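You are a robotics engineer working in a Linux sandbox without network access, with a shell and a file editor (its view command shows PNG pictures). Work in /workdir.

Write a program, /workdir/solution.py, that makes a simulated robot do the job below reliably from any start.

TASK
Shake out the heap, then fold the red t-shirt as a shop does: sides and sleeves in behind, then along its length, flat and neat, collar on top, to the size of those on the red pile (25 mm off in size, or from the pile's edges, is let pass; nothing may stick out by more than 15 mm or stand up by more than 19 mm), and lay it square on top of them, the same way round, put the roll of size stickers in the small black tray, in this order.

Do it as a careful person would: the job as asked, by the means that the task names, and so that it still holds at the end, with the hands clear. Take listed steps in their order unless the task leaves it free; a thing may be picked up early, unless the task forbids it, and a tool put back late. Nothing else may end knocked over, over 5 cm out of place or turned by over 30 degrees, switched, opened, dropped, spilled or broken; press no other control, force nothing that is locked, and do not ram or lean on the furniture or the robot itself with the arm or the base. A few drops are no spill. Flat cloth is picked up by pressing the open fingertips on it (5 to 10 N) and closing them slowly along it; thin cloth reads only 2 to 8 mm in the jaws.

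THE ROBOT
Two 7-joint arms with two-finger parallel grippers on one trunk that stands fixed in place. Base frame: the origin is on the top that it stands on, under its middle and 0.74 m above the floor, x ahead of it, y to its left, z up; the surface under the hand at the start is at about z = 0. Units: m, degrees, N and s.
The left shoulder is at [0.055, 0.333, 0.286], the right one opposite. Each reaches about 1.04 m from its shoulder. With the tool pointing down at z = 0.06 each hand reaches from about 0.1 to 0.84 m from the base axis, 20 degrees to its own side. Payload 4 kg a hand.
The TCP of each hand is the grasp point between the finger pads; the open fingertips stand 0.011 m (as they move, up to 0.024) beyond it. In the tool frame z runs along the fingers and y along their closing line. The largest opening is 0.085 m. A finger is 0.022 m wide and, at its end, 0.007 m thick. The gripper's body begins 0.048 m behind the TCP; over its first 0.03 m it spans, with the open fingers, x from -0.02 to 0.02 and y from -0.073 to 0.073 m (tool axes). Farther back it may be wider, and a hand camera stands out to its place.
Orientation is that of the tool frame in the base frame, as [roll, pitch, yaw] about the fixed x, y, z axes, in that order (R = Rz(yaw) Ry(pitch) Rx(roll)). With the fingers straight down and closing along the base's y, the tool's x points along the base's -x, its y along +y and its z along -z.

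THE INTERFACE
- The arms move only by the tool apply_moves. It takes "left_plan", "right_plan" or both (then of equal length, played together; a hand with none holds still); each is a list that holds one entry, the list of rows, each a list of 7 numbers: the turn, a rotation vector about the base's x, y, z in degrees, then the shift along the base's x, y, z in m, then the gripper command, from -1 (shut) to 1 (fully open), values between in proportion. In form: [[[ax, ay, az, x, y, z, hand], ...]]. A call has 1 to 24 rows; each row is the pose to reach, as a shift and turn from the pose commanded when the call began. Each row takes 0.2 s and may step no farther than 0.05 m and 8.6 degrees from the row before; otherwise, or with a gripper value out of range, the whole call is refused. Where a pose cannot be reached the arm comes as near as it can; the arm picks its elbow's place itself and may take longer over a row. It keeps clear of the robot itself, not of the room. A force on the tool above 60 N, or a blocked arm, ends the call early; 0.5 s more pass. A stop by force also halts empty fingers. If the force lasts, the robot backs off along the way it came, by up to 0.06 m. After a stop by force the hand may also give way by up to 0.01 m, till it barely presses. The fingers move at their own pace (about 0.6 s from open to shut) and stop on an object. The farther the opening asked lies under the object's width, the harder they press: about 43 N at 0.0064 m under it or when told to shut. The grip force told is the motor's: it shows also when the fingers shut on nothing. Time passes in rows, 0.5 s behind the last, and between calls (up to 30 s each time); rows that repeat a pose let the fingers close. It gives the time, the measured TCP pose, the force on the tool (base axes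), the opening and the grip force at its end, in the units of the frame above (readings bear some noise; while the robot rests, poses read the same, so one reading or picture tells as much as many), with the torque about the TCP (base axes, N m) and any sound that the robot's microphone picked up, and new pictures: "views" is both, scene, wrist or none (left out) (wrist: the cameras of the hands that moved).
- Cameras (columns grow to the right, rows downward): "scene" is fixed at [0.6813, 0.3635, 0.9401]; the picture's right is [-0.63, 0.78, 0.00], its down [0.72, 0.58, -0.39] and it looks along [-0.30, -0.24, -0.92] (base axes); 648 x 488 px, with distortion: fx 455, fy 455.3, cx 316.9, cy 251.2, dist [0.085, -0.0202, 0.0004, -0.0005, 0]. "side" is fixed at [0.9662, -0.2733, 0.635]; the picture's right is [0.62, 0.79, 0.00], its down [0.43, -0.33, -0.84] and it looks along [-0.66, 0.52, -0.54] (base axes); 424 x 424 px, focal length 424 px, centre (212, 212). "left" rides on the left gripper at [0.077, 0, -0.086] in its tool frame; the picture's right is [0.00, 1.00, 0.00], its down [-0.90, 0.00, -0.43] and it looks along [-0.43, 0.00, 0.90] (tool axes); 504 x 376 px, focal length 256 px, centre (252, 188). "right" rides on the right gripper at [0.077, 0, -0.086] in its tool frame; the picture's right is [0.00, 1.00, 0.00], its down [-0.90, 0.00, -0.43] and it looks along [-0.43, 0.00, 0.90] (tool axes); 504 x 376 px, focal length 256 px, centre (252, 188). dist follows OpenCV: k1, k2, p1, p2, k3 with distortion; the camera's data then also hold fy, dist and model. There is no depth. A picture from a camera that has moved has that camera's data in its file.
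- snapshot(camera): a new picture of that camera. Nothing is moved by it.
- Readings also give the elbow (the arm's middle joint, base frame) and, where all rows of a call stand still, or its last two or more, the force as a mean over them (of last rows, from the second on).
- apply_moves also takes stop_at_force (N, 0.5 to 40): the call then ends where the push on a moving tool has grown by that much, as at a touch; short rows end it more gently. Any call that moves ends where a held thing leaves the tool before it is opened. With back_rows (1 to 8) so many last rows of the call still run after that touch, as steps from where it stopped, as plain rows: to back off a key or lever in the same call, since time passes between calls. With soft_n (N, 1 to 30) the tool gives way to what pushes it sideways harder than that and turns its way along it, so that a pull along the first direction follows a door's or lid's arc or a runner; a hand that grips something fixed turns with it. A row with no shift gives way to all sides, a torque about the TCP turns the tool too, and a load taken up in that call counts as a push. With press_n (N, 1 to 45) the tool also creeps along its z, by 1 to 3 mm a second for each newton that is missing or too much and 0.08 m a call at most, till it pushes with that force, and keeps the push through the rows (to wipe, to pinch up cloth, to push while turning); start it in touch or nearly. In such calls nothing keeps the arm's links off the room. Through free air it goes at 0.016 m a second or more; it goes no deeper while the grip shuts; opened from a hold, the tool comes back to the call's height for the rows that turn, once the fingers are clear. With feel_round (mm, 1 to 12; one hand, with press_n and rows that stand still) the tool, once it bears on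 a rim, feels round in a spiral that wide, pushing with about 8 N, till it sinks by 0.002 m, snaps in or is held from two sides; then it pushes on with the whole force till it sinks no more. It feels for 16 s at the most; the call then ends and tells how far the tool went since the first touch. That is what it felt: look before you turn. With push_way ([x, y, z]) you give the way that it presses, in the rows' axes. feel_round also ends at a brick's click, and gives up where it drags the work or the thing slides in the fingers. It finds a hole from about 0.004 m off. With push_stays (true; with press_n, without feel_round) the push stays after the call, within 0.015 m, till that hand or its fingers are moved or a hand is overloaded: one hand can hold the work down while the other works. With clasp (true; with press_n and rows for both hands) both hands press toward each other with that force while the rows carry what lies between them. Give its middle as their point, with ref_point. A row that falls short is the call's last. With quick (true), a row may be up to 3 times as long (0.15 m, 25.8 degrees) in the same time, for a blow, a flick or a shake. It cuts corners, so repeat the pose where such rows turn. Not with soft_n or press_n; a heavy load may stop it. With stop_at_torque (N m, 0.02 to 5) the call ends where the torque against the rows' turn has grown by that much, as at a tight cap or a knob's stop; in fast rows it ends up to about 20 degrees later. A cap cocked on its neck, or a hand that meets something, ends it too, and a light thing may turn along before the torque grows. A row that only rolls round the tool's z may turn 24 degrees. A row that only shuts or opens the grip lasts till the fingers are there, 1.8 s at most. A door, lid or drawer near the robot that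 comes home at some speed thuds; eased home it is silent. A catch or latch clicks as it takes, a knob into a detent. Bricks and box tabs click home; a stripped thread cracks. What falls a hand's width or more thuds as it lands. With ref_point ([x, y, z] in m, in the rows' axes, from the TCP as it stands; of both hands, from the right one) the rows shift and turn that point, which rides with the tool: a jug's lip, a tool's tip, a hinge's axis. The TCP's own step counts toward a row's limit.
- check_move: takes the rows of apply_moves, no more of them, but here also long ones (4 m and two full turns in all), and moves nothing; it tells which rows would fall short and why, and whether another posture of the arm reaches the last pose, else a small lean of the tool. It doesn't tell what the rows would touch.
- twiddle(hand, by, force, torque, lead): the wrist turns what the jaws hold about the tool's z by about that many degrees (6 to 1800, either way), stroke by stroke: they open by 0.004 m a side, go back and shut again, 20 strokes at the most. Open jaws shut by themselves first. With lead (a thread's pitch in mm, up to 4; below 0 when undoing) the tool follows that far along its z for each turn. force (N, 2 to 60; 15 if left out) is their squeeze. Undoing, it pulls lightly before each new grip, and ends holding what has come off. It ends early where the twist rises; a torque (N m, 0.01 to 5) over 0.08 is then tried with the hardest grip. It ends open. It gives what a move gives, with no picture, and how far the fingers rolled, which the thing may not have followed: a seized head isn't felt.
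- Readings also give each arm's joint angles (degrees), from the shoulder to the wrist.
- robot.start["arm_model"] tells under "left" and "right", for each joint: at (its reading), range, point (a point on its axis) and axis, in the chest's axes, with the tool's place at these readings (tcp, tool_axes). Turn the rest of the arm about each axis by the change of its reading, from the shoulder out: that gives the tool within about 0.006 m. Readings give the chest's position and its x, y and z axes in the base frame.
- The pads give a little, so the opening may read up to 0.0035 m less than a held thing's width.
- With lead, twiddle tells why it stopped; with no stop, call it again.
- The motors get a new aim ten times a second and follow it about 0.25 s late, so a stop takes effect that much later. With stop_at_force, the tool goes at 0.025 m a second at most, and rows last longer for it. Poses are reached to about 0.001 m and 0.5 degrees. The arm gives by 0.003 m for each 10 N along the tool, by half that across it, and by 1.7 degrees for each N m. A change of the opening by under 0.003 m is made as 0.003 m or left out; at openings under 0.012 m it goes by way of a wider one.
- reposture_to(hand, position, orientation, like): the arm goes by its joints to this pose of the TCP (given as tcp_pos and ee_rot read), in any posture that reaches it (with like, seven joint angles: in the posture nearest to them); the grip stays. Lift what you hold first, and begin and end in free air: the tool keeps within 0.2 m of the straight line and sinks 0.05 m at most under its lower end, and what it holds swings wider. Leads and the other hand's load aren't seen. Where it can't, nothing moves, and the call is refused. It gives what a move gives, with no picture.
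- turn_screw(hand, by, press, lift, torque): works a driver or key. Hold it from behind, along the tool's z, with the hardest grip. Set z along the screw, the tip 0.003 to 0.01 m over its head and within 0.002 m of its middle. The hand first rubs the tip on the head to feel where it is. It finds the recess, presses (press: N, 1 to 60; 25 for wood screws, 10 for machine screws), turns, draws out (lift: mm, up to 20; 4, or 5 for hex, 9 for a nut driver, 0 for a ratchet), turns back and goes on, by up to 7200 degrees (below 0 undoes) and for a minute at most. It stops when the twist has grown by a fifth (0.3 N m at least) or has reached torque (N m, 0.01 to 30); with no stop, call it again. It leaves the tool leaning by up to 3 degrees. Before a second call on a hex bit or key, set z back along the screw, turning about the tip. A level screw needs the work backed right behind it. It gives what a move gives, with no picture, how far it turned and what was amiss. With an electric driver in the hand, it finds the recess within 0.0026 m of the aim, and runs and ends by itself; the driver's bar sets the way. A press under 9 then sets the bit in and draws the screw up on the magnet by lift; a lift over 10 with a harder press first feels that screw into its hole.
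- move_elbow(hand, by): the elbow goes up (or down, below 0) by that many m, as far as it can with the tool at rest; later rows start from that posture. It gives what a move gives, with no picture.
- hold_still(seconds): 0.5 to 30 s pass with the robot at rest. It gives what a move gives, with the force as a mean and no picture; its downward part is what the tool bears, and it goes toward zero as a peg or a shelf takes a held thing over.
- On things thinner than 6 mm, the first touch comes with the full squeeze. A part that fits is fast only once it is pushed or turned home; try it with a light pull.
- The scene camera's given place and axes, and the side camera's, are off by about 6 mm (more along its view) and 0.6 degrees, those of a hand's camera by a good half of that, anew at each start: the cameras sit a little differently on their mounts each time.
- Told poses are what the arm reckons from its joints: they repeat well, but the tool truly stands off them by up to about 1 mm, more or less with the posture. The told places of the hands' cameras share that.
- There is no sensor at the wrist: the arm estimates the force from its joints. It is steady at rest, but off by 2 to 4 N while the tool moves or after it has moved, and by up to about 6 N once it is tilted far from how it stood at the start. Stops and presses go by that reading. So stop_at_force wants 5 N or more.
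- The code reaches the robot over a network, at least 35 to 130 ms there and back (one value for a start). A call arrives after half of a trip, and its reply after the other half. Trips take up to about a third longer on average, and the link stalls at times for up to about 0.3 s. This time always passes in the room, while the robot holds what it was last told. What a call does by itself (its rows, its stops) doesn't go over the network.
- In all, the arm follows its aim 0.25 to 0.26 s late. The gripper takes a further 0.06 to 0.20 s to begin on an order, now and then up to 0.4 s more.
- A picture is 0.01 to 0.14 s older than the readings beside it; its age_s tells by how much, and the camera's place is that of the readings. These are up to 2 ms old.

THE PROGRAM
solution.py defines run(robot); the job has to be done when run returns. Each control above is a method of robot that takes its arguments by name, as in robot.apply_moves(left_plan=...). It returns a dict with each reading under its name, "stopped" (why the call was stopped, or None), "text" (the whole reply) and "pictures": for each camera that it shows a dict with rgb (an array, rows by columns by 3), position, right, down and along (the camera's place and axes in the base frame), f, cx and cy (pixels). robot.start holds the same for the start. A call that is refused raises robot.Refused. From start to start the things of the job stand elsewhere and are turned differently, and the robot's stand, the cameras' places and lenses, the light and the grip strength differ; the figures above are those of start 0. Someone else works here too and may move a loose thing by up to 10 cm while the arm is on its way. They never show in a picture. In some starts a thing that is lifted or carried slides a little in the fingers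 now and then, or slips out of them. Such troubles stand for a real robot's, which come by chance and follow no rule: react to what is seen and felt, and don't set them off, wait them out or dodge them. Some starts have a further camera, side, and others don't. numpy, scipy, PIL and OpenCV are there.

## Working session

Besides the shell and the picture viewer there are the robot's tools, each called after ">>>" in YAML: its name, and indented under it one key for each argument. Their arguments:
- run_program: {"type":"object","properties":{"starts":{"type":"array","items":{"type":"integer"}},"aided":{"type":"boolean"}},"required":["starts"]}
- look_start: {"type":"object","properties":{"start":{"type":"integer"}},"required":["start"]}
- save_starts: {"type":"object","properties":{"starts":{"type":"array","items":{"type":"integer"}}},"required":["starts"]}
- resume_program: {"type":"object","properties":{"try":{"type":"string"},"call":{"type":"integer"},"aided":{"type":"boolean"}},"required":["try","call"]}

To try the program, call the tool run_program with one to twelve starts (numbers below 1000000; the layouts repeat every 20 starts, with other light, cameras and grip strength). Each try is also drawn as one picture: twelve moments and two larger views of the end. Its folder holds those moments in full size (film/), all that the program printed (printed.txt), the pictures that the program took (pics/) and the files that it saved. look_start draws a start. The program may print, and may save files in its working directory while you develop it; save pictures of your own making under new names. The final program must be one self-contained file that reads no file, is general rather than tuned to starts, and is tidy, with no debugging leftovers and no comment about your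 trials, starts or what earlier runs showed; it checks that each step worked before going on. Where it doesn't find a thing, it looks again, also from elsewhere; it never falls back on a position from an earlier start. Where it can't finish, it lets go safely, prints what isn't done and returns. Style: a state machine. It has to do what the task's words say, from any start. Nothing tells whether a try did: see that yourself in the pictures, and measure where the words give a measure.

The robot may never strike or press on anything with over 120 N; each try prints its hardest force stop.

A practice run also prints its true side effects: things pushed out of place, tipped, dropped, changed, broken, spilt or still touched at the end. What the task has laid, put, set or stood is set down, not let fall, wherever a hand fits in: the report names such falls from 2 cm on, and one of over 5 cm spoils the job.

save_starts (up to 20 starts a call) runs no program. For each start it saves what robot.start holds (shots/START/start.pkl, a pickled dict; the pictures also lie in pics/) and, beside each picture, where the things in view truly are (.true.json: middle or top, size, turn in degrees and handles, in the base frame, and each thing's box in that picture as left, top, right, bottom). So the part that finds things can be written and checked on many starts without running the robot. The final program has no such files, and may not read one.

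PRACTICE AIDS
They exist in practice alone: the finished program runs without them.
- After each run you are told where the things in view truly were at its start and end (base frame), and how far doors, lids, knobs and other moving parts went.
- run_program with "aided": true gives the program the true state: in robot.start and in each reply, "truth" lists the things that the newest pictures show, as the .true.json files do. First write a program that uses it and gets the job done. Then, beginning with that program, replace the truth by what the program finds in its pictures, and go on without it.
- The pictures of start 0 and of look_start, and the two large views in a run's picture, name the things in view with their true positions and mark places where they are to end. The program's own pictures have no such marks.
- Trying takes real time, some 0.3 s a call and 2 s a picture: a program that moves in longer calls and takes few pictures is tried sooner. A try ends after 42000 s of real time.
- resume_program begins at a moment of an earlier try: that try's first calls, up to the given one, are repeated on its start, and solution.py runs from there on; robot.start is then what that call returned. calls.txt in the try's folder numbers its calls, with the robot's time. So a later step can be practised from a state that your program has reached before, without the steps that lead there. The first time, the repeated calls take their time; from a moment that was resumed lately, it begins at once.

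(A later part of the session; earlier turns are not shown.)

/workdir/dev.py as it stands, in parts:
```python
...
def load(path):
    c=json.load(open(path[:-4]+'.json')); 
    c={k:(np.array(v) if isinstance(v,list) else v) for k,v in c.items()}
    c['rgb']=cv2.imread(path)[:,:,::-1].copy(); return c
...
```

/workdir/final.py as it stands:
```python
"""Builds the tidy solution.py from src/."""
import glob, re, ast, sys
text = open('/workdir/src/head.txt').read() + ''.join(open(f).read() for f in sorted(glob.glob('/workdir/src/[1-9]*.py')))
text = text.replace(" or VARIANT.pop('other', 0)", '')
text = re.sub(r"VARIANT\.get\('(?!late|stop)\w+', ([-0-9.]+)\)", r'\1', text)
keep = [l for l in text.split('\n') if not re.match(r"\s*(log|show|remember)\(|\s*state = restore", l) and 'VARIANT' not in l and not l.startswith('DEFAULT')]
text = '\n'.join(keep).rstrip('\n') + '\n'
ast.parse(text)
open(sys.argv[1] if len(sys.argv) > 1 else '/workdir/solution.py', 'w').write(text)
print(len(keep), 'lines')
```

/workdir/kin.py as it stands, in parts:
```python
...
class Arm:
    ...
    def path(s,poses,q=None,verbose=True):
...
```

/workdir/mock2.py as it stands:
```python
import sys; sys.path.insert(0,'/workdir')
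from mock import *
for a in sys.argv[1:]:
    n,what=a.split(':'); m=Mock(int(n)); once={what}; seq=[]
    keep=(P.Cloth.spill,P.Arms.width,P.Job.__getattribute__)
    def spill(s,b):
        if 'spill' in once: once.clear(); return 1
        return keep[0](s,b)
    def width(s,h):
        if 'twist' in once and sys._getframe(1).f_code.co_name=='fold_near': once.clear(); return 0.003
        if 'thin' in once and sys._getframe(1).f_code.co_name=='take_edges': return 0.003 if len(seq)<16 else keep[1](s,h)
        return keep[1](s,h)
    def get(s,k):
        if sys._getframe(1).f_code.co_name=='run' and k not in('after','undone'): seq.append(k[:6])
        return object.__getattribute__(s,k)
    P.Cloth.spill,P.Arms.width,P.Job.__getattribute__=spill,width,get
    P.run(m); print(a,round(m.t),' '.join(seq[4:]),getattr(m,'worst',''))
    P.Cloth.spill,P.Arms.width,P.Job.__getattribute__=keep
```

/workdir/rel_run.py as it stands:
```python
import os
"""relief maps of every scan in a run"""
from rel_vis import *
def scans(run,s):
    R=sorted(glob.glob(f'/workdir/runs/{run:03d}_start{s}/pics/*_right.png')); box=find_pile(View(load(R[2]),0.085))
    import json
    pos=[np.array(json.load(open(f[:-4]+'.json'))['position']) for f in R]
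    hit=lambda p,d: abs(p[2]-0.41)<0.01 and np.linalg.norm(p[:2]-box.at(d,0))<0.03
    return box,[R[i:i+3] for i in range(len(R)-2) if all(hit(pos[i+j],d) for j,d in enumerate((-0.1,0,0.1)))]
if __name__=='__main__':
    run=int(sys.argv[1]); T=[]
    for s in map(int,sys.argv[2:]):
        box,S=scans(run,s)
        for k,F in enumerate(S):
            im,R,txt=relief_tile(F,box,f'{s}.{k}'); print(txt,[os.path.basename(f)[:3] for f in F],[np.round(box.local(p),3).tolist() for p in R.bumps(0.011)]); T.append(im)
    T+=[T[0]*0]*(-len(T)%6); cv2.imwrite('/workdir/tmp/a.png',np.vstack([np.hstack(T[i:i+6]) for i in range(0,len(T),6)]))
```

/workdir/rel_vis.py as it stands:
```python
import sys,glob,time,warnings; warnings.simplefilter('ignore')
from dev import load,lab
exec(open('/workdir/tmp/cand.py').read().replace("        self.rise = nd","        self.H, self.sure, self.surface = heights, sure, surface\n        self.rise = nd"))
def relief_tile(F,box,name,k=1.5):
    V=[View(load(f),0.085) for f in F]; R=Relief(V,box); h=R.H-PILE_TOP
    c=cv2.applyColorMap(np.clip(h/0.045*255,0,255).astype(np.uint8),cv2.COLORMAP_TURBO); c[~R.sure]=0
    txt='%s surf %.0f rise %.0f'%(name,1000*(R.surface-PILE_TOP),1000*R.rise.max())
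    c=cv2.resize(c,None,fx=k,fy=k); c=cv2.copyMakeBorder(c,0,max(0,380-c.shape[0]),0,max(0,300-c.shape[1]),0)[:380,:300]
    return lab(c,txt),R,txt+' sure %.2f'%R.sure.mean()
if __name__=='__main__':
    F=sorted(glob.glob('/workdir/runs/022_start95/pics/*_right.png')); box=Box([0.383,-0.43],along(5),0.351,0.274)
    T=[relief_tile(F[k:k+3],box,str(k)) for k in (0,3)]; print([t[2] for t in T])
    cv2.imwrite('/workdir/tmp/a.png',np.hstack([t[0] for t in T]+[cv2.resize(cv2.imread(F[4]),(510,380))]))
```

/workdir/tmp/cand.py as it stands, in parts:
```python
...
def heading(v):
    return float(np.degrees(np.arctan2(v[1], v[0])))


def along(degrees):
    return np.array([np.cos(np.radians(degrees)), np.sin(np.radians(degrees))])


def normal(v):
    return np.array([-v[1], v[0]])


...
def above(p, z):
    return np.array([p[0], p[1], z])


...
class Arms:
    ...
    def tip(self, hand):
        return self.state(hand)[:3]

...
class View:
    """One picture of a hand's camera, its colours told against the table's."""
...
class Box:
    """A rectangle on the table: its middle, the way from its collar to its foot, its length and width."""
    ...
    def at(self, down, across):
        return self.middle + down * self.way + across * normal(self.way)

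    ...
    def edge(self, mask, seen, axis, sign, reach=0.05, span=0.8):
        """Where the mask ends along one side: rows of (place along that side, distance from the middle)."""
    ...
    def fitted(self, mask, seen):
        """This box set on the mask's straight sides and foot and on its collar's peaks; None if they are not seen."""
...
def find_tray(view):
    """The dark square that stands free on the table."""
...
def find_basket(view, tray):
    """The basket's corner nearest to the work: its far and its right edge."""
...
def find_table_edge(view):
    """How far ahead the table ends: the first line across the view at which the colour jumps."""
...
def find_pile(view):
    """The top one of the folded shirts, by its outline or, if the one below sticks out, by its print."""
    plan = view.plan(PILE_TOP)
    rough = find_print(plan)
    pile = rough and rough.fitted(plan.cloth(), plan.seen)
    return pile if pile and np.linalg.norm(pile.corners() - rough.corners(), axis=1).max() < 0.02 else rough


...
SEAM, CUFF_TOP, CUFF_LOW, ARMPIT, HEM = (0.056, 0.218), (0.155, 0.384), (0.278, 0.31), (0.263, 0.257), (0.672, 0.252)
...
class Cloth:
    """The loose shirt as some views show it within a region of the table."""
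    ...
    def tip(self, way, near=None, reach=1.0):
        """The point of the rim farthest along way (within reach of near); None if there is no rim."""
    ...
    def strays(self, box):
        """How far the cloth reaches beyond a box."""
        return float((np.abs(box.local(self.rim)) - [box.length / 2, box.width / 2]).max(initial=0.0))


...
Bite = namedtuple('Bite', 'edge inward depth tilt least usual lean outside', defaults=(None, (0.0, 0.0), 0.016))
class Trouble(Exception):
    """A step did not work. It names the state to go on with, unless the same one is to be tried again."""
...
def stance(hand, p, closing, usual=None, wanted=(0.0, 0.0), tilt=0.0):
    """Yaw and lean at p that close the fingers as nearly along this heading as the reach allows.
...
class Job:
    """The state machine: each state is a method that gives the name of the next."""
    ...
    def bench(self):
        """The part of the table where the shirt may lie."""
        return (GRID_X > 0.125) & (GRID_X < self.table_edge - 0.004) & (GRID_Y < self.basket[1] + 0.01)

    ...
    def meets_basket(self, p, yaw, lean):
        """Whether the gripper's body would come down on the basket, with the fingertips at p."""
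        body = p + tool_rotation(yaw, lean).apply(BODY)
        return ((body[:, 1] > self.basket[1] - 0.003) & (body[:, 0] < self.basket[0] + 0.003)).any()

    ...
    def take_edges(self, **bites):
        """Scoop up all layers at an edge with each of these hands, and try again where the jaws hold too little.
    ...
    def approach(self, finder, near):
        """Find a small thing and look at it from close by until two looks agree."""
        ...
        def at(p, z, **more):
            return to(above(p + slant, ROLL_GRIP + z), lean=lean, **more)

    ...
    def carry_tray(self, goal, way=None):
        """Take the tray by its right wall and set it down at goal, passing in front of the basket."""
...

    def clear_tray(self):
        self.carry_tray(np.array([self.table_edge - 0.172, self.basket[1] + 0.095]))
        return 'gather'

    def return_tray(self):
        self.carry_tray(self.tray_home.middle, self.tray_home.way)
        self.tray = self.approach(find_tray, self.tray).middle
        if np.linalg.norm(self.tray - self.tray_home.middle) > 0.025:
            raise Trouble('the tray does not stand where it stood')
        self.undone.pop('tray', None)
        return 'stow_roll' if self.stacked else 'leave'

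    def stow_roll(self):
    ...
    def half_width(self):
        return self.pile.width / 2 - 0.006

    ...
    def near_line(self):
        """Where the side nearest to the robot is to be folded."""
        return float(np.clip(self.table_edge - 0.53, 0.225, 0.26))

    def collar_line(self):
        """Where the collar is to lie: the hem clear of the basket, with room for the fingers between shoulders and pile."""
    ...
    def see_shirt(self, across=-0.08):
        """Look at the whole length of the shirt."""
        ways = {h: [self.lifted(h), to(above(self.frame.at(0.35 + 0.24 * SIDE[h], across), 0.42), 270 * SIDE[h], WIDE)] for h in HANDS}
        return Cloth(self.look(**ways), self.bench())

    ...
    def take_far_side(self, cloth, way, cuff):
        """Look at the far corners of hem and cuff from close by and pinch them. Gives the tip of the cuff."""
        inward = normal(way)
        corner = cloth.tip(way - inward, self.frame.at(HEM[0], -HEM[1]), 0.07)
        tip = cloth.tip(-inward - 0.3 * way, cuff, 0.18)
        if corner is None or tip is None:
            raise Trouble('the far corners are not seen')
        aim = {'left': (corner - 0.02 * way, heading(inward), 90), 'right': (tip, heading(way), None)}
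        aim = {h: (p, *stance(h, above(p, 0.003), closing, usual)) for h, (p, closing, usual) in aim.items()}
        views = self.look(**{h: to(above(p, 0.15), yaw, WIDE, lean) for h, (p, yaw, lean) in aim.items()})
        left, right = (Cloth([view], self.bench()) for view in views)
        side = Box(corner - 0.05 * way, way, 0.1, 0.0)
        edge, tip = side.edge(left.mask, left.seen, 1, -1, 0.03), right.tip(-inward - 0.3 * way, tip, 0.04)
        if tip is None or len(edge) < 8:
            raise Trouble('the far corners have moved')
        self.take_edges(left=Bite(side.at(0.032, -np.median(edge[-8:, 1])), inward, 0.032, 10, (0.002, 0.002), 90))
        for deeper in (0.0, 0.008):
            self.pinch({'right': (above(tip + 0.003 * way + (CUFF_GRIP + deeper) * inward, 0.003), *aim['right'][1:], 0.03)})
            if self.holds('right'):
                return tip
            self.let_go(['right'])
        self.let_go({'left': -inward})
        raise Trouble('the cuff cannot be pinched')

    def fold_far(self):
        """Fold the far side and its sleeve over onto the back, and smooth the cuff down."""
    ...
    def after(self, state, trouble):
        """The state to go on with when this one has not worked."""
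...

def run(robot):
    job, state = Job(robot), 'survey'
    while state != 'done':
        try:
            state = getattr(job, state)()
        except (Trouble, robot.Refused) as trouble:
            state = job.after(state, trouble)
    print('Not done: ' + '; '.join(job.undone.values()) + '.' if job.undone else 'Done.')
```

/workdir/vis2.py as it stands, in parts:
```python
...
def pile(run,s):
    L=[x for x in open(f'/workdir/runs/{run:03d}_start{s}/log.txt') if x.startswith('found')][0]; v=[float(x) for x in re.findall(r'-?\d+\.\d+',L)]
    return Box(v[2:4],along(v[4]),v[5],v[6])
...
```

View /workdir/tmp/b.png

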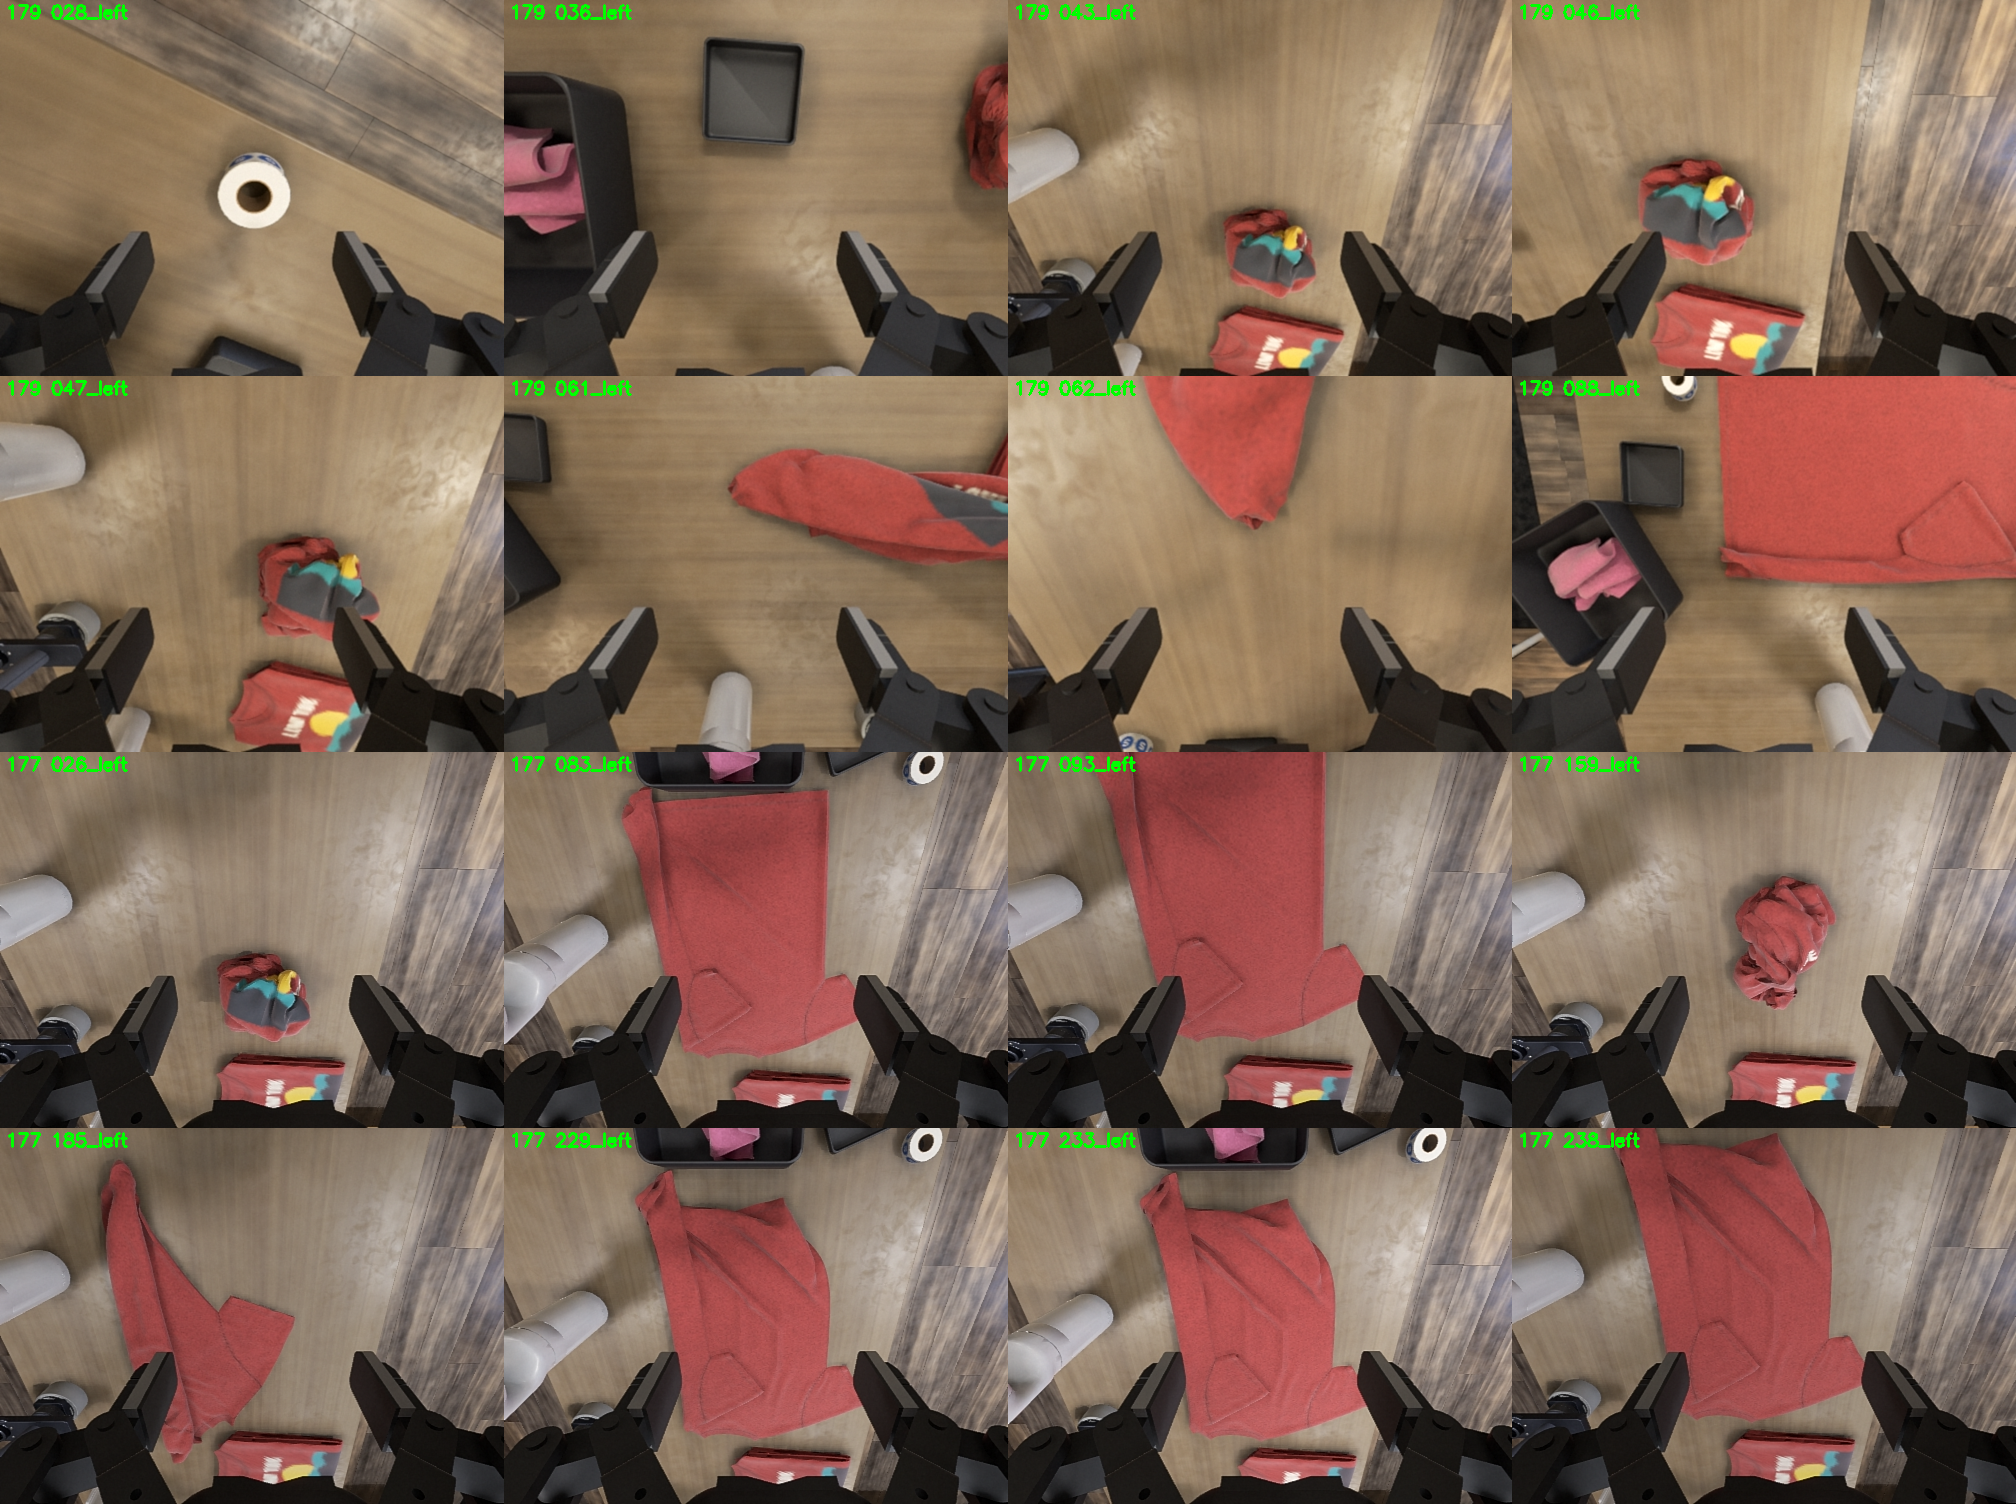

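```bash
cd /workdir; python - <<'E'
p='src/55_small.py'; s=open(p).read()
i=s.index("    def clear_tray(self):"); j=s.index("    def return_tray(self):")
print(s[i:j])
s=s[:i]+'''    def clear_tray(self):
        """Bring the tray out beyond the basket's corner and, once it is seen to stand there, take it past the basket."""
        goal = np.array([self.table_edge - 0.172, self.basket[1] + 0.095])
        for _ in range(4):
            self.tray = self.approach(find_tray, self.tray).middle
            if self.tray[0] > goal[0] - 0.015:
                self.carry_tray(goal)
                return 'gather'
            self.carry_tray(np.array([goal[0], self.tray[1]]))
        raise Trouble('the tray does not get clear of the basket')

'''+s[j:]
open(p,'w').write(s)
p='src/70_fold.py'; s=open(p).read()
old="        self.take_edges(left=Bite(side.at(0.032, -np.median(edge[-8:, 1])), inward, 0.032, 10, (0.002, 0.002), 90))\n"
assert old in s
s=s.replace(old,'''        place = side.at(0.032, -np.median(edge[-8:, 1]))
        if place[0] < self.basket[0] + 0.1:   # leave room for the gripper's body beside the basket
            place = place - np.clip(place[1] - self.basket[1] + 0.03, 0.0, 0.02) * way
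        self.take_edges(left=Bite(place, inward, 0.032, 10, (0.002, 0.002), 90))
''')
open(p,'w').write(s)
E
python final.py tmp/cand.py; cat > tmp/t3.py <<'E'
import sys,glob,warnings; warnings.simplefilter('ignore'); sys.path[:0]=['/workdir','/workdir/tmp']
import numpy as np, cand as P
from dev import load
def setup(s):
    l=P.View(load(f'runs/028_start{s}/pics/006_left.png'),0.085); r=P.View(load(f'runs/028_start{s}/pics/006_right.png'),0.085)
    t=P.find_tray(l); return P.find_table_edge(l),P.find_basket(l,t),t,P.find_pile(r)
j=P.Job.__new__(P.Job); j.table_edge,j.basket,_,j.pile=setup(177)
c=P.Cloth([P.View(load('runs/028_start177/pics/085_left.png'),0.085)],j.bench())
for h in (88,90,92,94):
    way=P.along(h); inward=P.normal(way); corner=c.tip(way-inward); side=P.Box(corner-0.05*way,way,0.1,0); e=side.edge(c.mask,c.seen,1,-1,0.03)
    old=side.at(0.032,-np.median(e[-8:,1])); new=old-np.clip(old[1]-j.basket[1]+0.03,0,0.02)*way*(old[0]<j.basket[0]+0.1)
    out=[]
    for pl in (old,new):
        p=P.above(pl+(0.032-0.024)*inward,0.006); out.append((pl.round(3).tolist(),bool(j.meets_basket(p,*P.stance('left',p,P.heading(inward),90,(0.,0.),10)))))
    print(h,out)
te,b,t,p=setup(179)
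open('solution.py','w').write(open('tmp/cand.py').read()+f'''

def run(robot):
    job = Job(robot)
    job.table_edge, job.basket, job.tray = {te}, np.array({b.tolist()}), np.array({t.middle.tolist()})
    job.pile = Box(np.array({p.middle.tolist()}), np.array({p.way.tolist()}), 0.355, 0.278)
    carry = job.carry_tray
    job.carry_tray = lambda goal, way=None: (print('carry from', job.tray, 'to', goal), carry(goal, way))
    print(job.clear_tray(), job.tray_home.middle)
    print(job.approach(find_tray, job.tray).middle)
''')
E
timeout 40 python tmp/t3.py
```

```text
    def clear_tray(self):
        self.carry_tray(np.array([self.table_edge - 0.172, self.basket[1] + 0.095]))
        return 'gather'


1635 lines
88 [([0.574, 0.589], True), ([0.574, 0.578], False)]
90 [([0.574, 0.589], True), ([0.574, 0.577], False)]
92 [([0.574, 0.589], True), ([0.575, 0.578], False)]
94 [([0.574, 0.589], True), ([0.575, 0.578], False)]
```

>>> resume_program:
  try: "028_start179"
  call: 24

```text
start 179: the program ran to its end; ended at 106 s after 19 calls; force stops 0; side effects: none; picture: runs/029_start179/film.png
truly, at the start (base frame, m): red t-shirt middle [0.494, 0.095, 0.041], its own corners (two of the hem, then the upper outer ends) [[0.399, 0.082, 0.009], [0.502, 0.117, 0.001], [0.408, -0.012, 0.008], [0.419, 0.159, 0.001]], the middle of its top edge [0.6, 0.061, 0.004], 12% lying open; roll of size stickers middle [0.651, 0.421, 0.014], turned 77.0 degrees; band tray top [0.507, 0.457, 0.004], turned 86.0 degrees; small black tray middle [0.507, 0.457, 0.013], turned 86.0 degrees; pink face towel middle [0.41, 0.716, 0.033], its own corners [[0.42, 0.684, 0.007], [0.365, 0.808, 0.027], [0.468, 0.7, 0.007], [0.384, 0.618, 0.043]], 18% lying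 open; towel basket middle [0.395, 0.72, 0.05], turned 90.0 degrees; folded red t-shirt middle [0.515, -0.285, 0.029], turned 74.0 degrees; folded red t-shirt middle [0.512, -0.295, 0.009], turned 71.0 degrees
truly, at the end (base frame, m): red t-shirt middle [0.494, 0.095, 0.041], its own corners (two of the hem, then the upper outer ends) [[0.399, 0.082, 0.009], [0.502, 0.117, 0.001], [0.408, -0.012, 0.008], [0.419, 0.159, 0.001]], the middle of its top edge [0.6, 0.061, 0.004], 12% lying open; roll of size stickers middle [0.711, 0.639, 0.014], turned 100.0 degrees; band tray top [0.601, 0.7, 0.004], turned 85.0 degrees; pink face towel middle [0.41, 0.716, 0.033], its own corners [[0.42, 0.684, 0.007], [0.365, 0.808, 0.027], [0.468, 0.7, 0.007], [0.384, 0.618, 0.043]], 18% lying open; towel basket middle [0.395, 0.72, 0.05], turned 90.0 degrees; small black tray middle [0.601, 0.7, 0.013], turned 85.0 degrees
carry from [0.5075  0.46375] to [0.6005  0.46375]
carry from [0.57   0.4725] to [0.6005 0.4725]
carry from [0.6025     0.47916667] to [0.6005 0.7   ]
gather [0.5075  0.46375]
[0.59909091 0.70659091]
```

```bash
cd /workdir; cp tmp/solution_028.py solution.py
```

```text
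(no output)
```

```bash
cd /workdir; python final.py; python lint.py solution.py; diff tmp/solution_028.py solution.py; cp solution.py tmp/solution_030.py; cp solution.py tmp/cand.py; rm -rf tmp/src_030; cp -r src tmp/src_030; sed -n 52,76p runs/028_start177/calls.txt | tr '\n' ';'; echo; ls runs/028_start177/pics | grep png | sed -n 14,40p | tr '\n' ' '; echo; (cd tmp; timeout 100 python ../mock2.py 14:none 2>&1 | tail -4)
```

```text
1635 lines
unused def run
1027,1028c1027,1035
<         self.carry_tray(np.array([self.table_edge - 0.172, self.basket[1] + 0.095]))
<         return 'gather'
---
>         """Bring the tray out beyond the basket's corner and, once it is seen to stand there, take it past the basket."""
>         goal = np.array([self.table_edge - 0.172, self.basket[1] + 0.095])
>         for _ in range(4):
>             self.tray = self.approach(find_tray, self.tray).middle
>             if self.tray[0] > goal[0] - 0.015:
>                 self.carry_tray(goal)
>                 return 'gather'
>             self.carry_tray(np.array([goal[0], self.tray[1]]))
>         raise Trouble('the tray does not get clear of the basket')
1322c1329,1332
<         self.take_edges(left=Bite(side.at(0.032, -np.median(edge[-8:, 1])), inward, 0.032, 10, (0.002, 0.002), 90))
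---
>         place = side.at(0.032, -np.median(edge[-8:, 1]))
>         if place[0] < self.basket[0] + 0.1:   # leave room for the gripper's body beside the basket
>             place = place - np.clip(place[1] - self.basket[1] + 0.03, 0.0, 0.02) * way
>         self.take_edges(left=Bite(place, inward, 0.032, 10, (0.002, 0.002), 90))
52 145.6 s apply_moves;53 146.7 s apply_moves;54 147.8 s apply_moves;55 150.2 s apply_moves;56 152.7 s apply_moves;57 154.1 s apply_moves;58 157.6 s apply_moves;59 159.8 s apply_moves;60 165.2 s apply_moves;61 167.8 s reposture_to;62 171.7 s apply_moves;63 173.2 s apply_moves;64 175.8 s apply_moves;65 178.3 s apply_moves;66 181.5 s apply_moves;67 184.8 s apply_moves;68 187.8 s apply_moves;69 190.7 s apply_moves;70 193.2 s apply_moves;71 194.9 s apply_moves;72 195.7 s apply_moves;73 196.7 s apply_moves;74 201.3 s apply_moves;75 205.2 s apply_moves;76 208.3 s apply_moves;
028_left.png 028_right.png 030_left.png 030_right.png 034_right.png 044_left.png 045_left.png 058_right.png 059_right.png 072_left.png 083_left.png 083_right.png 085_left.png 085_right.png 093_left.png 093_right.png 097_right.png 105_left.png 108_left.png 120_right.png 127_left.png 127_right.png 130_right.png 139_left.png 141_left.png 151_right.png 159_left.png 
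call 103 right short [0.    1.992] [ 107.  -21.   31.  120.   23.   68. -173.] [ 0.23 -0.12  0.32]
Done.
14:none 350 gather shake spread take_s turn_o fold_n fold_f fold_l stack flatte inspec return stow_r check_ leave (np.float64(0.041), 47, 49)
```

View /workdir/runs/029_start179/film.png

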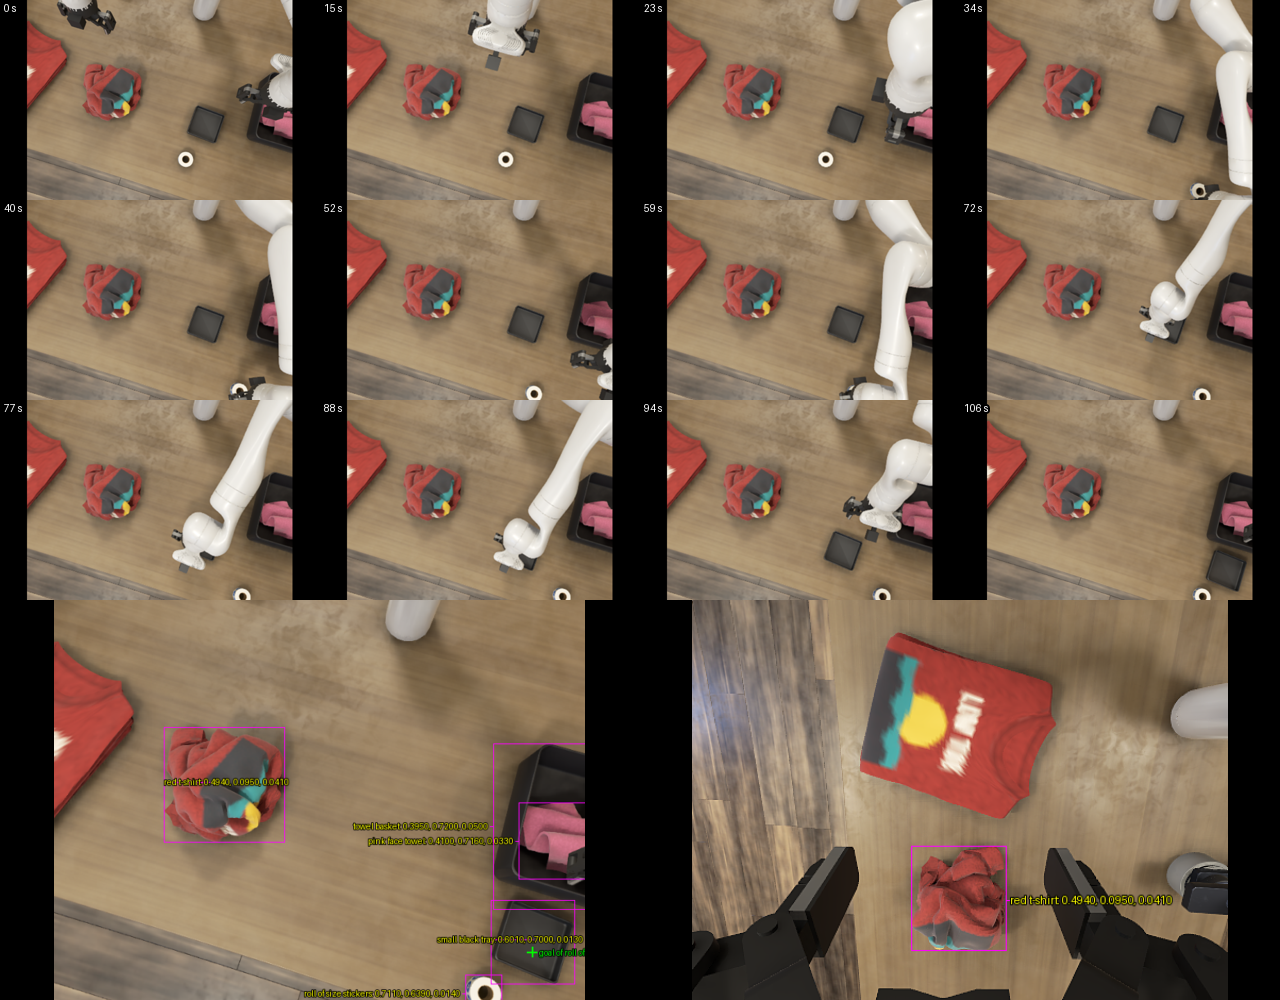

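```bash
cd /workdir; (timeout 200 python rel_run.py 28 160 161 167 168 171 173 175 176 179 > tmp/rel28.txt 2>&1 &); cat tmp/cand.py > solution.py; cat >> solution.py <<'E'


def run(robot):
    job, state = Job(robot), 'survey'
    while state not in ('done', 'gather'):
        try:
            state = getattr(job, state)()
        except (Trouble, robot.Refused) as trouble:
            state = job.after(state, trouble)
    print(state, 'home', job.tray_home.middle, 'goal', job.table_edge - 0.172, job.basket[1] + 0.095)
E
```

```text
(no output)
```

>>> resume_program:
  try: "028_start175"
  call: 1

```text
start 175: the program ran to its end; ended at 69 s after 24 calls; force stops 0; side effects: none; picture: runs/030_start175/film.png
truly, at the start (base frame, m): red t-shirt middle [0.444, -0.055, 0.041], its own corners (two of the hem, then the upper outer ends) [[0.349, -0.068, 0.009], [0.452, -0.033, 0.001], [0.358, -0.162, 0.008], [0.369, 0.009, 0.001]], the middle of its top edge [0.55, -0.089, 0.004], 12% lying open; roll of size stickers middle [0.606, 0.279, 0.014], turned 51.0 degrees; band tray top [0.454, 0.291, 0.004], turned 119.0 degrees; small black tray middle [0.454, 0.291, 0.013], turned 119.0 degrees
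truly, at the end (base frame, m): red t-shirt middle [0.444, -0.055, 0.041], its own corners (two of the hem, then the upper outer ends) [[0.349, -0.068, 0.009], [0.452, -0.033, 0.001], [0.358, -0.162, 0.008], [0.369, 0.009, 0.001]], the middle of its top edge [0.55, -0.089, 0.004], 12% lying open; roll of size stickers middle [0.676, 0.487, 0.014], turned 52.0 degrees; band tray top [0.555, 0.543, 0.004], turned 118.0 degrees; small black tray middle [0.555, 0.543, 0.013], turned 118.0 degrees; pink face towel middle [0.36, 0.566, 0.033], its own corners [[0.37, 0.534, 0.007], [0.315, 0.658, 0.027], [0.418, 0.55, 0.007], [0.334, 0.468, 0.043]], 18% lying open; towel basket middle [0.345, 0.57, 0.05], turned 90.0 degrees
gather home [0.455      0.29166667] goal 0.5555000000000001 0.5424999999999723
```

>>> resume_program:
  try: "028_start167"
  call: 1

```text
start 167: the program ran to its end; ended at 67 s after 24 calls; force stops 0; side effects: none; picture: runs/031_start167/film.png
truly, at the start (base frame, m): red t-shirt middle [0.494, 0.095, 0.041], its own corners (two of the hem, then the upper outer ends) [[0.399, 0.082, 0.009], [0.502, 0.117, 0.001], [0.408, -0.012, 0.008], [0.419, 0.159, 0.001]], the middle of its top edge [0.6, 0.061, 0.004], 12% lying open; roll of size stickers middle [0.665, 0.439, 0.014], turned 81.0 degrees; band tray top [0.548, 0.428, 0.004], turned -12.0 degrees; small black tray middle [0.548, 0.428, 0.013], turned -12.0 degrees; pink face towel middle [0.41, 0.716, 0.033], its own corners [[0.42, 0.684, 0.007], [0.365, 0.808, 0.027], [0.468, 0.7, 0.007], [0.384, 0.618, 0.043]], 18% lying open; towel basket middle [0.395, 0.72, 0.05], turned 90.0 degrees; folded red t-shirt middle [0.508, -0.28, 0.029], turned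 82.0 degrees
truly, at the end (base frame, m): red t-shirt middle [0.494, 0.095, 0.041], its own corners (two of the hem, then the upper outer ends) [[0.399, 0.082, 0.009], [0.502, 0.117, 0.001], [0.408, -0.012, 0.008], [0.419, 0.159, 0.001]], the middle of its top edge [0.6, 0.061, 0.004], 12% lying open; roll of size stickers middle [0.721, 0.64, 0.014], turned 81.0 degrees; band tray top [0.6, 0.699, 0.004], turned -14.0 degrees; small black tray middle [0.6, 0.699, 0.013], turned -14.0 degrees; pink face towel middle [0.41, 0.716, 0.033], its own corners [[0.42, 0.684, 0.007], [0.365, 0.808, 0.027], [0.468, 0.7, 0.007], [0.384, 0.618, 0.043]], 18% lying open; towel basket middle [0.395, 0.72, 0.05], turned 90.0 degrees
gather home [0.55333333 0.42833333] goal 0.603 0.697499999999969
```

```bash
cd /workdir; cp tmp/solution_030.py solution.py; cat tmp/rel28.txt; python - <<'E'
import json,glob,numpy as np
for n in ('072_left','083_left','083_right','085_left','085_right'):
    c=json.load(open(f'/workdir/runs/028_start177/pics/{n}.json')); print(n,{k:(np.round(v,3).tolist() if k=='position' else v) for k,v in c.items() if k in('position','clock','time','age_s')})
E
sed -n 36,66p runs/028_start177/calls.txt | tr '\n' ';'
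```

```text
160.0 surf 22 rise 10 sure 0.46 ['165', '166', '168'] []
161.0 surf 20 rise 12 sure 0.48 ['164', '167', '168'] [[0.003, 0.025]]
161.1 surf 20 rise 12 sure 0.48 ['172', '173', '174'] [[0.003, 0.025]]
161.2 surf 22 rise 10 sure 0.48 ['179', '180', '181'] []
167.0 surf 14 rise 10 sure 0.50 ['165', '167', '168'] []
168.0 surf 20 rise 16 sure 0.52 ['161', '162', '163'] [[0.153, -0.118]]
168.1 surf 20 rise 12 sure 0.52 ['167', '168', '169'] [[0.147, -0.118]]
168.2 surf 20 rise 12 sure 0.51 ['174', '175', '176'] [[0.149, -0.116]]
171.0 surf 24 rise 8 sure 0.44 ['160', '163', '164'] []
173.0 surf 24 rise 8 sure 0.48 ['170', '171', '172'] []
175.0 surf 16 rise 10 sure 0.52 ['169', '172', '174'] []
176.0 surf 22 rise 12 sure 0.45 ['164', '167', '168'] [[0.105, -0.132]]
176.1 surf 22 rise 10 sure 0.45 ['172', '173', '174'] []
179.0 surf 16 rise 8 sure 0.51 ['172', '174', '175'] []
072_left {'position': [0.511, 0.507, 0.521], 'age_s': 0.025}
083_left {'position': [0.455, 0.574, 0.53], 'age_s': 0.02}
083_right {'position': [0.452, -0.062, 0.53], 'age_s': 0.028}
085_left {'position': [0.584, 0.512, 0.26], 'age_s': 0.028}
085_right {'position': [0.774, 0.098, 0.283], 'age_s': 0.036}
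36 99.5 s apply_moves;37 101.6 s apply_moves;38 103.4 s apply_moves;39 107.9 s apply_moves;40 110.2 s apply_moves;41 113.5 s apply_moves;42 115.7 s apply_moves;43 117.5 s apply_moves;44 118.4 s apply_moves;45 121.2 s apply_moves;46 124.7 s apply_moves;47 127.0 s apply_moves;48 131.6 s apply_moves;49 132.9 s apply_moves;50 140.8 s apply_moves;51 143.4 s apply_moves;52 145.6 s apply_moves;53 146.7 s apply_moves;54 147.8 s apply_moves;55 150.2 s apply_moves;56 152.7 s apply_moves;57 154.1 s apply_moves;58 157.6 s apply_moves;59 159.8 s apply_moves;60 165.2 s apply_moves;61 167.8 s reposture_to;62 171.7 s apply_moves;63 173.2 s apply_moves;64 175.8 s apply_moves;65 178.3 s apply_moves;66 181.5 s apply_moves;
```

```bash
cd /workdir; cat > tmp/t4.py <<'E'
import sys,warnings; warnings.simplefilter('ignore'); sys.path[:0]=['/workdir','/workdir/tmp']
import numpy as np, cand as P
from dev import load
l=P.View(load('runs/028_start177/pics/006_left.png'),0.085); r=P.View(load('runs/028_start177/pics/006_right.png'),0.085)
t=P.find_tray(l); te,b,p=P.find_table_edge(l),P.find_basket(l,t),P.find_pile(r)
j=P.Job.__new__(P.Job); j.table_edge,j.basket,j.pile=te,b,p
fr=P.Box([j.near_line()+j.half_width()-0.01,j.collar_line()],[0,1],0,0)
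print(fr.middle, fr.at(0.59,-0.08), fr.at(0.11,-0.08))
open('solution.py','w').write(open('tmp/cand.py').read()+f'''

def run(robot):
    job = Job(robot)
    job.table_edge, job.basket = {te}, np.array({b.tolist()})
    job.pile = Box(np.array({p.middle.tolist()}), np.array({p.way.tolist()}), {p.length}, {p.width})
    job.frame = Box(np.array({fr.middle.tolist()}), [0, 1], 0, 0)
    try:
        print(job.fold_far())
        cloth = job.see_shirt(0.0)
        strip = Box(job.frame.at(HEM[0] / 2, 0), job.frame.way, HEM[0], 2 * job.half_width()).fitted(cloth.mask, cloth.seen)
        print('strip', strip.length, strip.width, 'pile width', job.pile.width, 'strays', cloth.strays(strip))
    except Trouble as trouble:
        print('Trouble', trouble)
''')
E
timeout 30 python tmp/t4.py; python -c "import ast;ast.parse(open('solution.py').read())"
```

```text
[ 0.374      -0.09320689] [0.454      0.49679311] [0.454      0.01679311]
```

>>> resume_program:
  try: "028_start177"
  call: 59

```text
start 177: the program ran to its end; ended at 196 s after 14 calls; force stops 0; side effects: none; picture: runs/032_start177/film.png
truly, at the start (base frame, m): red t-shirt middle [0.494, 0.095, 0.041], its own corners (two of the hem, then the upper outer ends) [[0.399, 0.082, 0.009], [0.502, 0.117, 0.001], [0.408, -0.012, 0.008], [0.419, 0.159, 0.001]], the middle of its top edge [0.6, 0.061, 0.004], 12% lying open; roll of size stickers middle [0.687, 0.43, 0.014], turned 80.0 degrees; band tray top [0.509, 0.447, 0.004], turned 112.0 degrees; small black tray middle [0.509, 0.447, 0.013], turned 112.0 degrees; pink face towel middle [0.41, 0.716, 0.033], its own corners [[0.42, 0.684, 0.007], [0.365, 0.808, 0.027], [0.468, 0.7, 0.007], [0.384, 0.618, 0.043]],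 18% lying open; towel basket middle [0.395, 0.72, 0.05], turned 90.0 degrees; folded red t-shirt middle [0.545, -0.275, 0.029], turned 86.0 degrees; folded red t-shirt middle [0.54, -0.274, 0.009], turned 84.0 degrees
truly, at the end (base frame, m): red t-shirt middle [0.347, 0.25, 0.008], its own corners (two of the hem, then the upper outer ends) [[0.262, 0.615, 0.009], [0.385, 0.599, 0.021], [0.27, 0.063, 0.026], [0.413, 0.103, 0.011]], the middle of its top edge [0.376, -0.056, 0.004], 50% lying open; roll of size stickers middle [0.728, 0.645, 0.014], turned 78.0 degrees; band tray top [0.608, 0.701, 0.004], turned 112.0 degrees
fold_length
strip 0.6654000000000004 0.2570000000000007 pile width 0.27500000000000036 strays 0.008301650814456801
```

```bash
cd /workdir; cp tmp/solution_030.py solution.py; python lint.py solution.py; tail -9 solution.py; cp $(ls -d runs/03*_start177 | tail -1)/film.png tmp/last177.png
```

```text
unused def run

def run(robot):
    job, state = Job(robot), 'survey'
    while state != 'done':
        try:
            state = getattr(job, state)()
        except (Trouble, robot.Refused) as trouble:
            state = job.after(state, trouble)
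    print('Not done: ' + '; '.join(job.undone.values()) + '.' if job.undone else 'Done.')
```

View /workdir/tmp/last177.png

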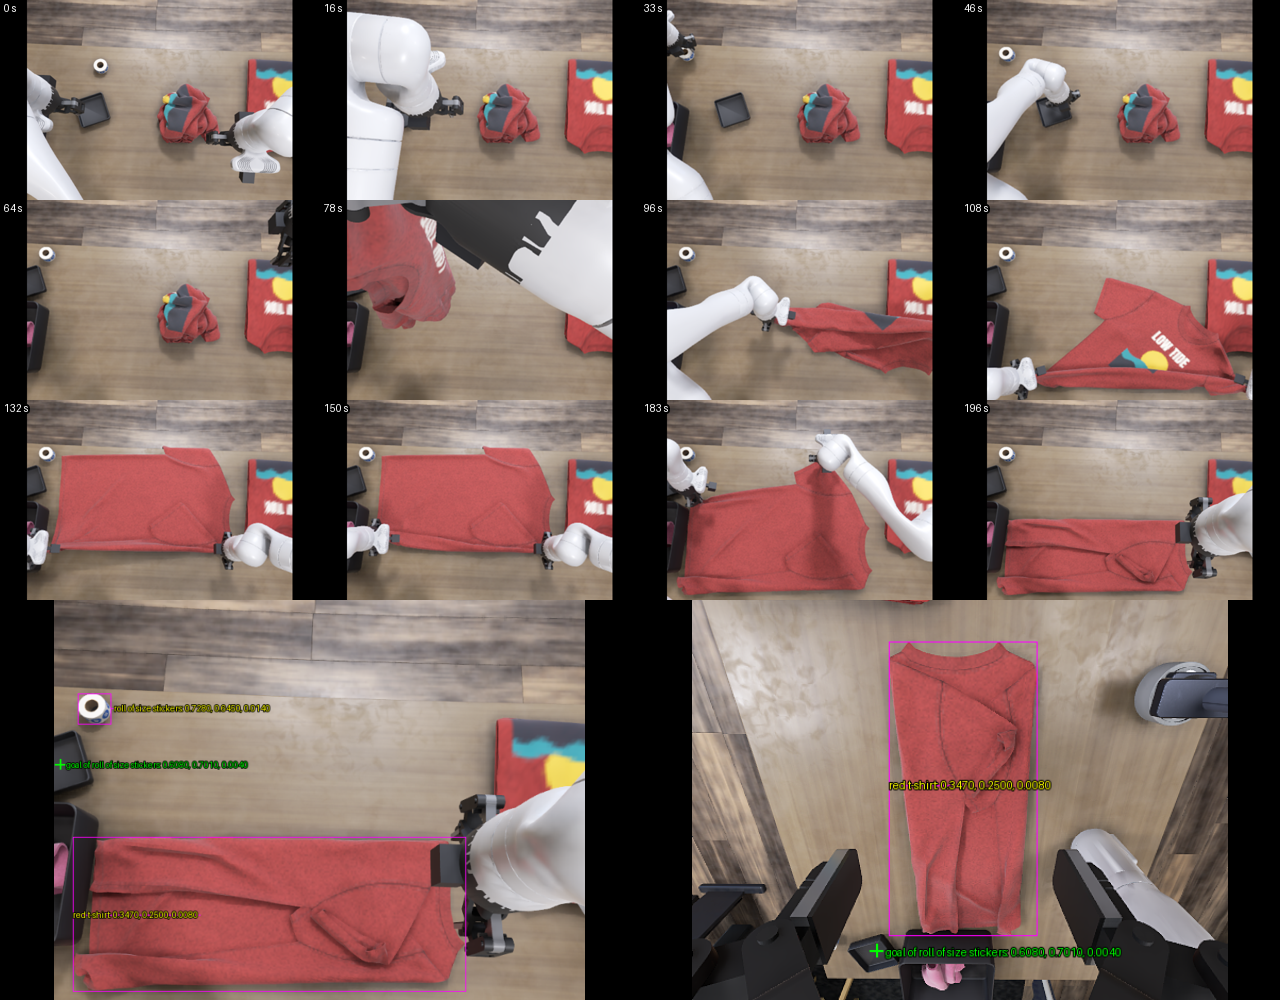

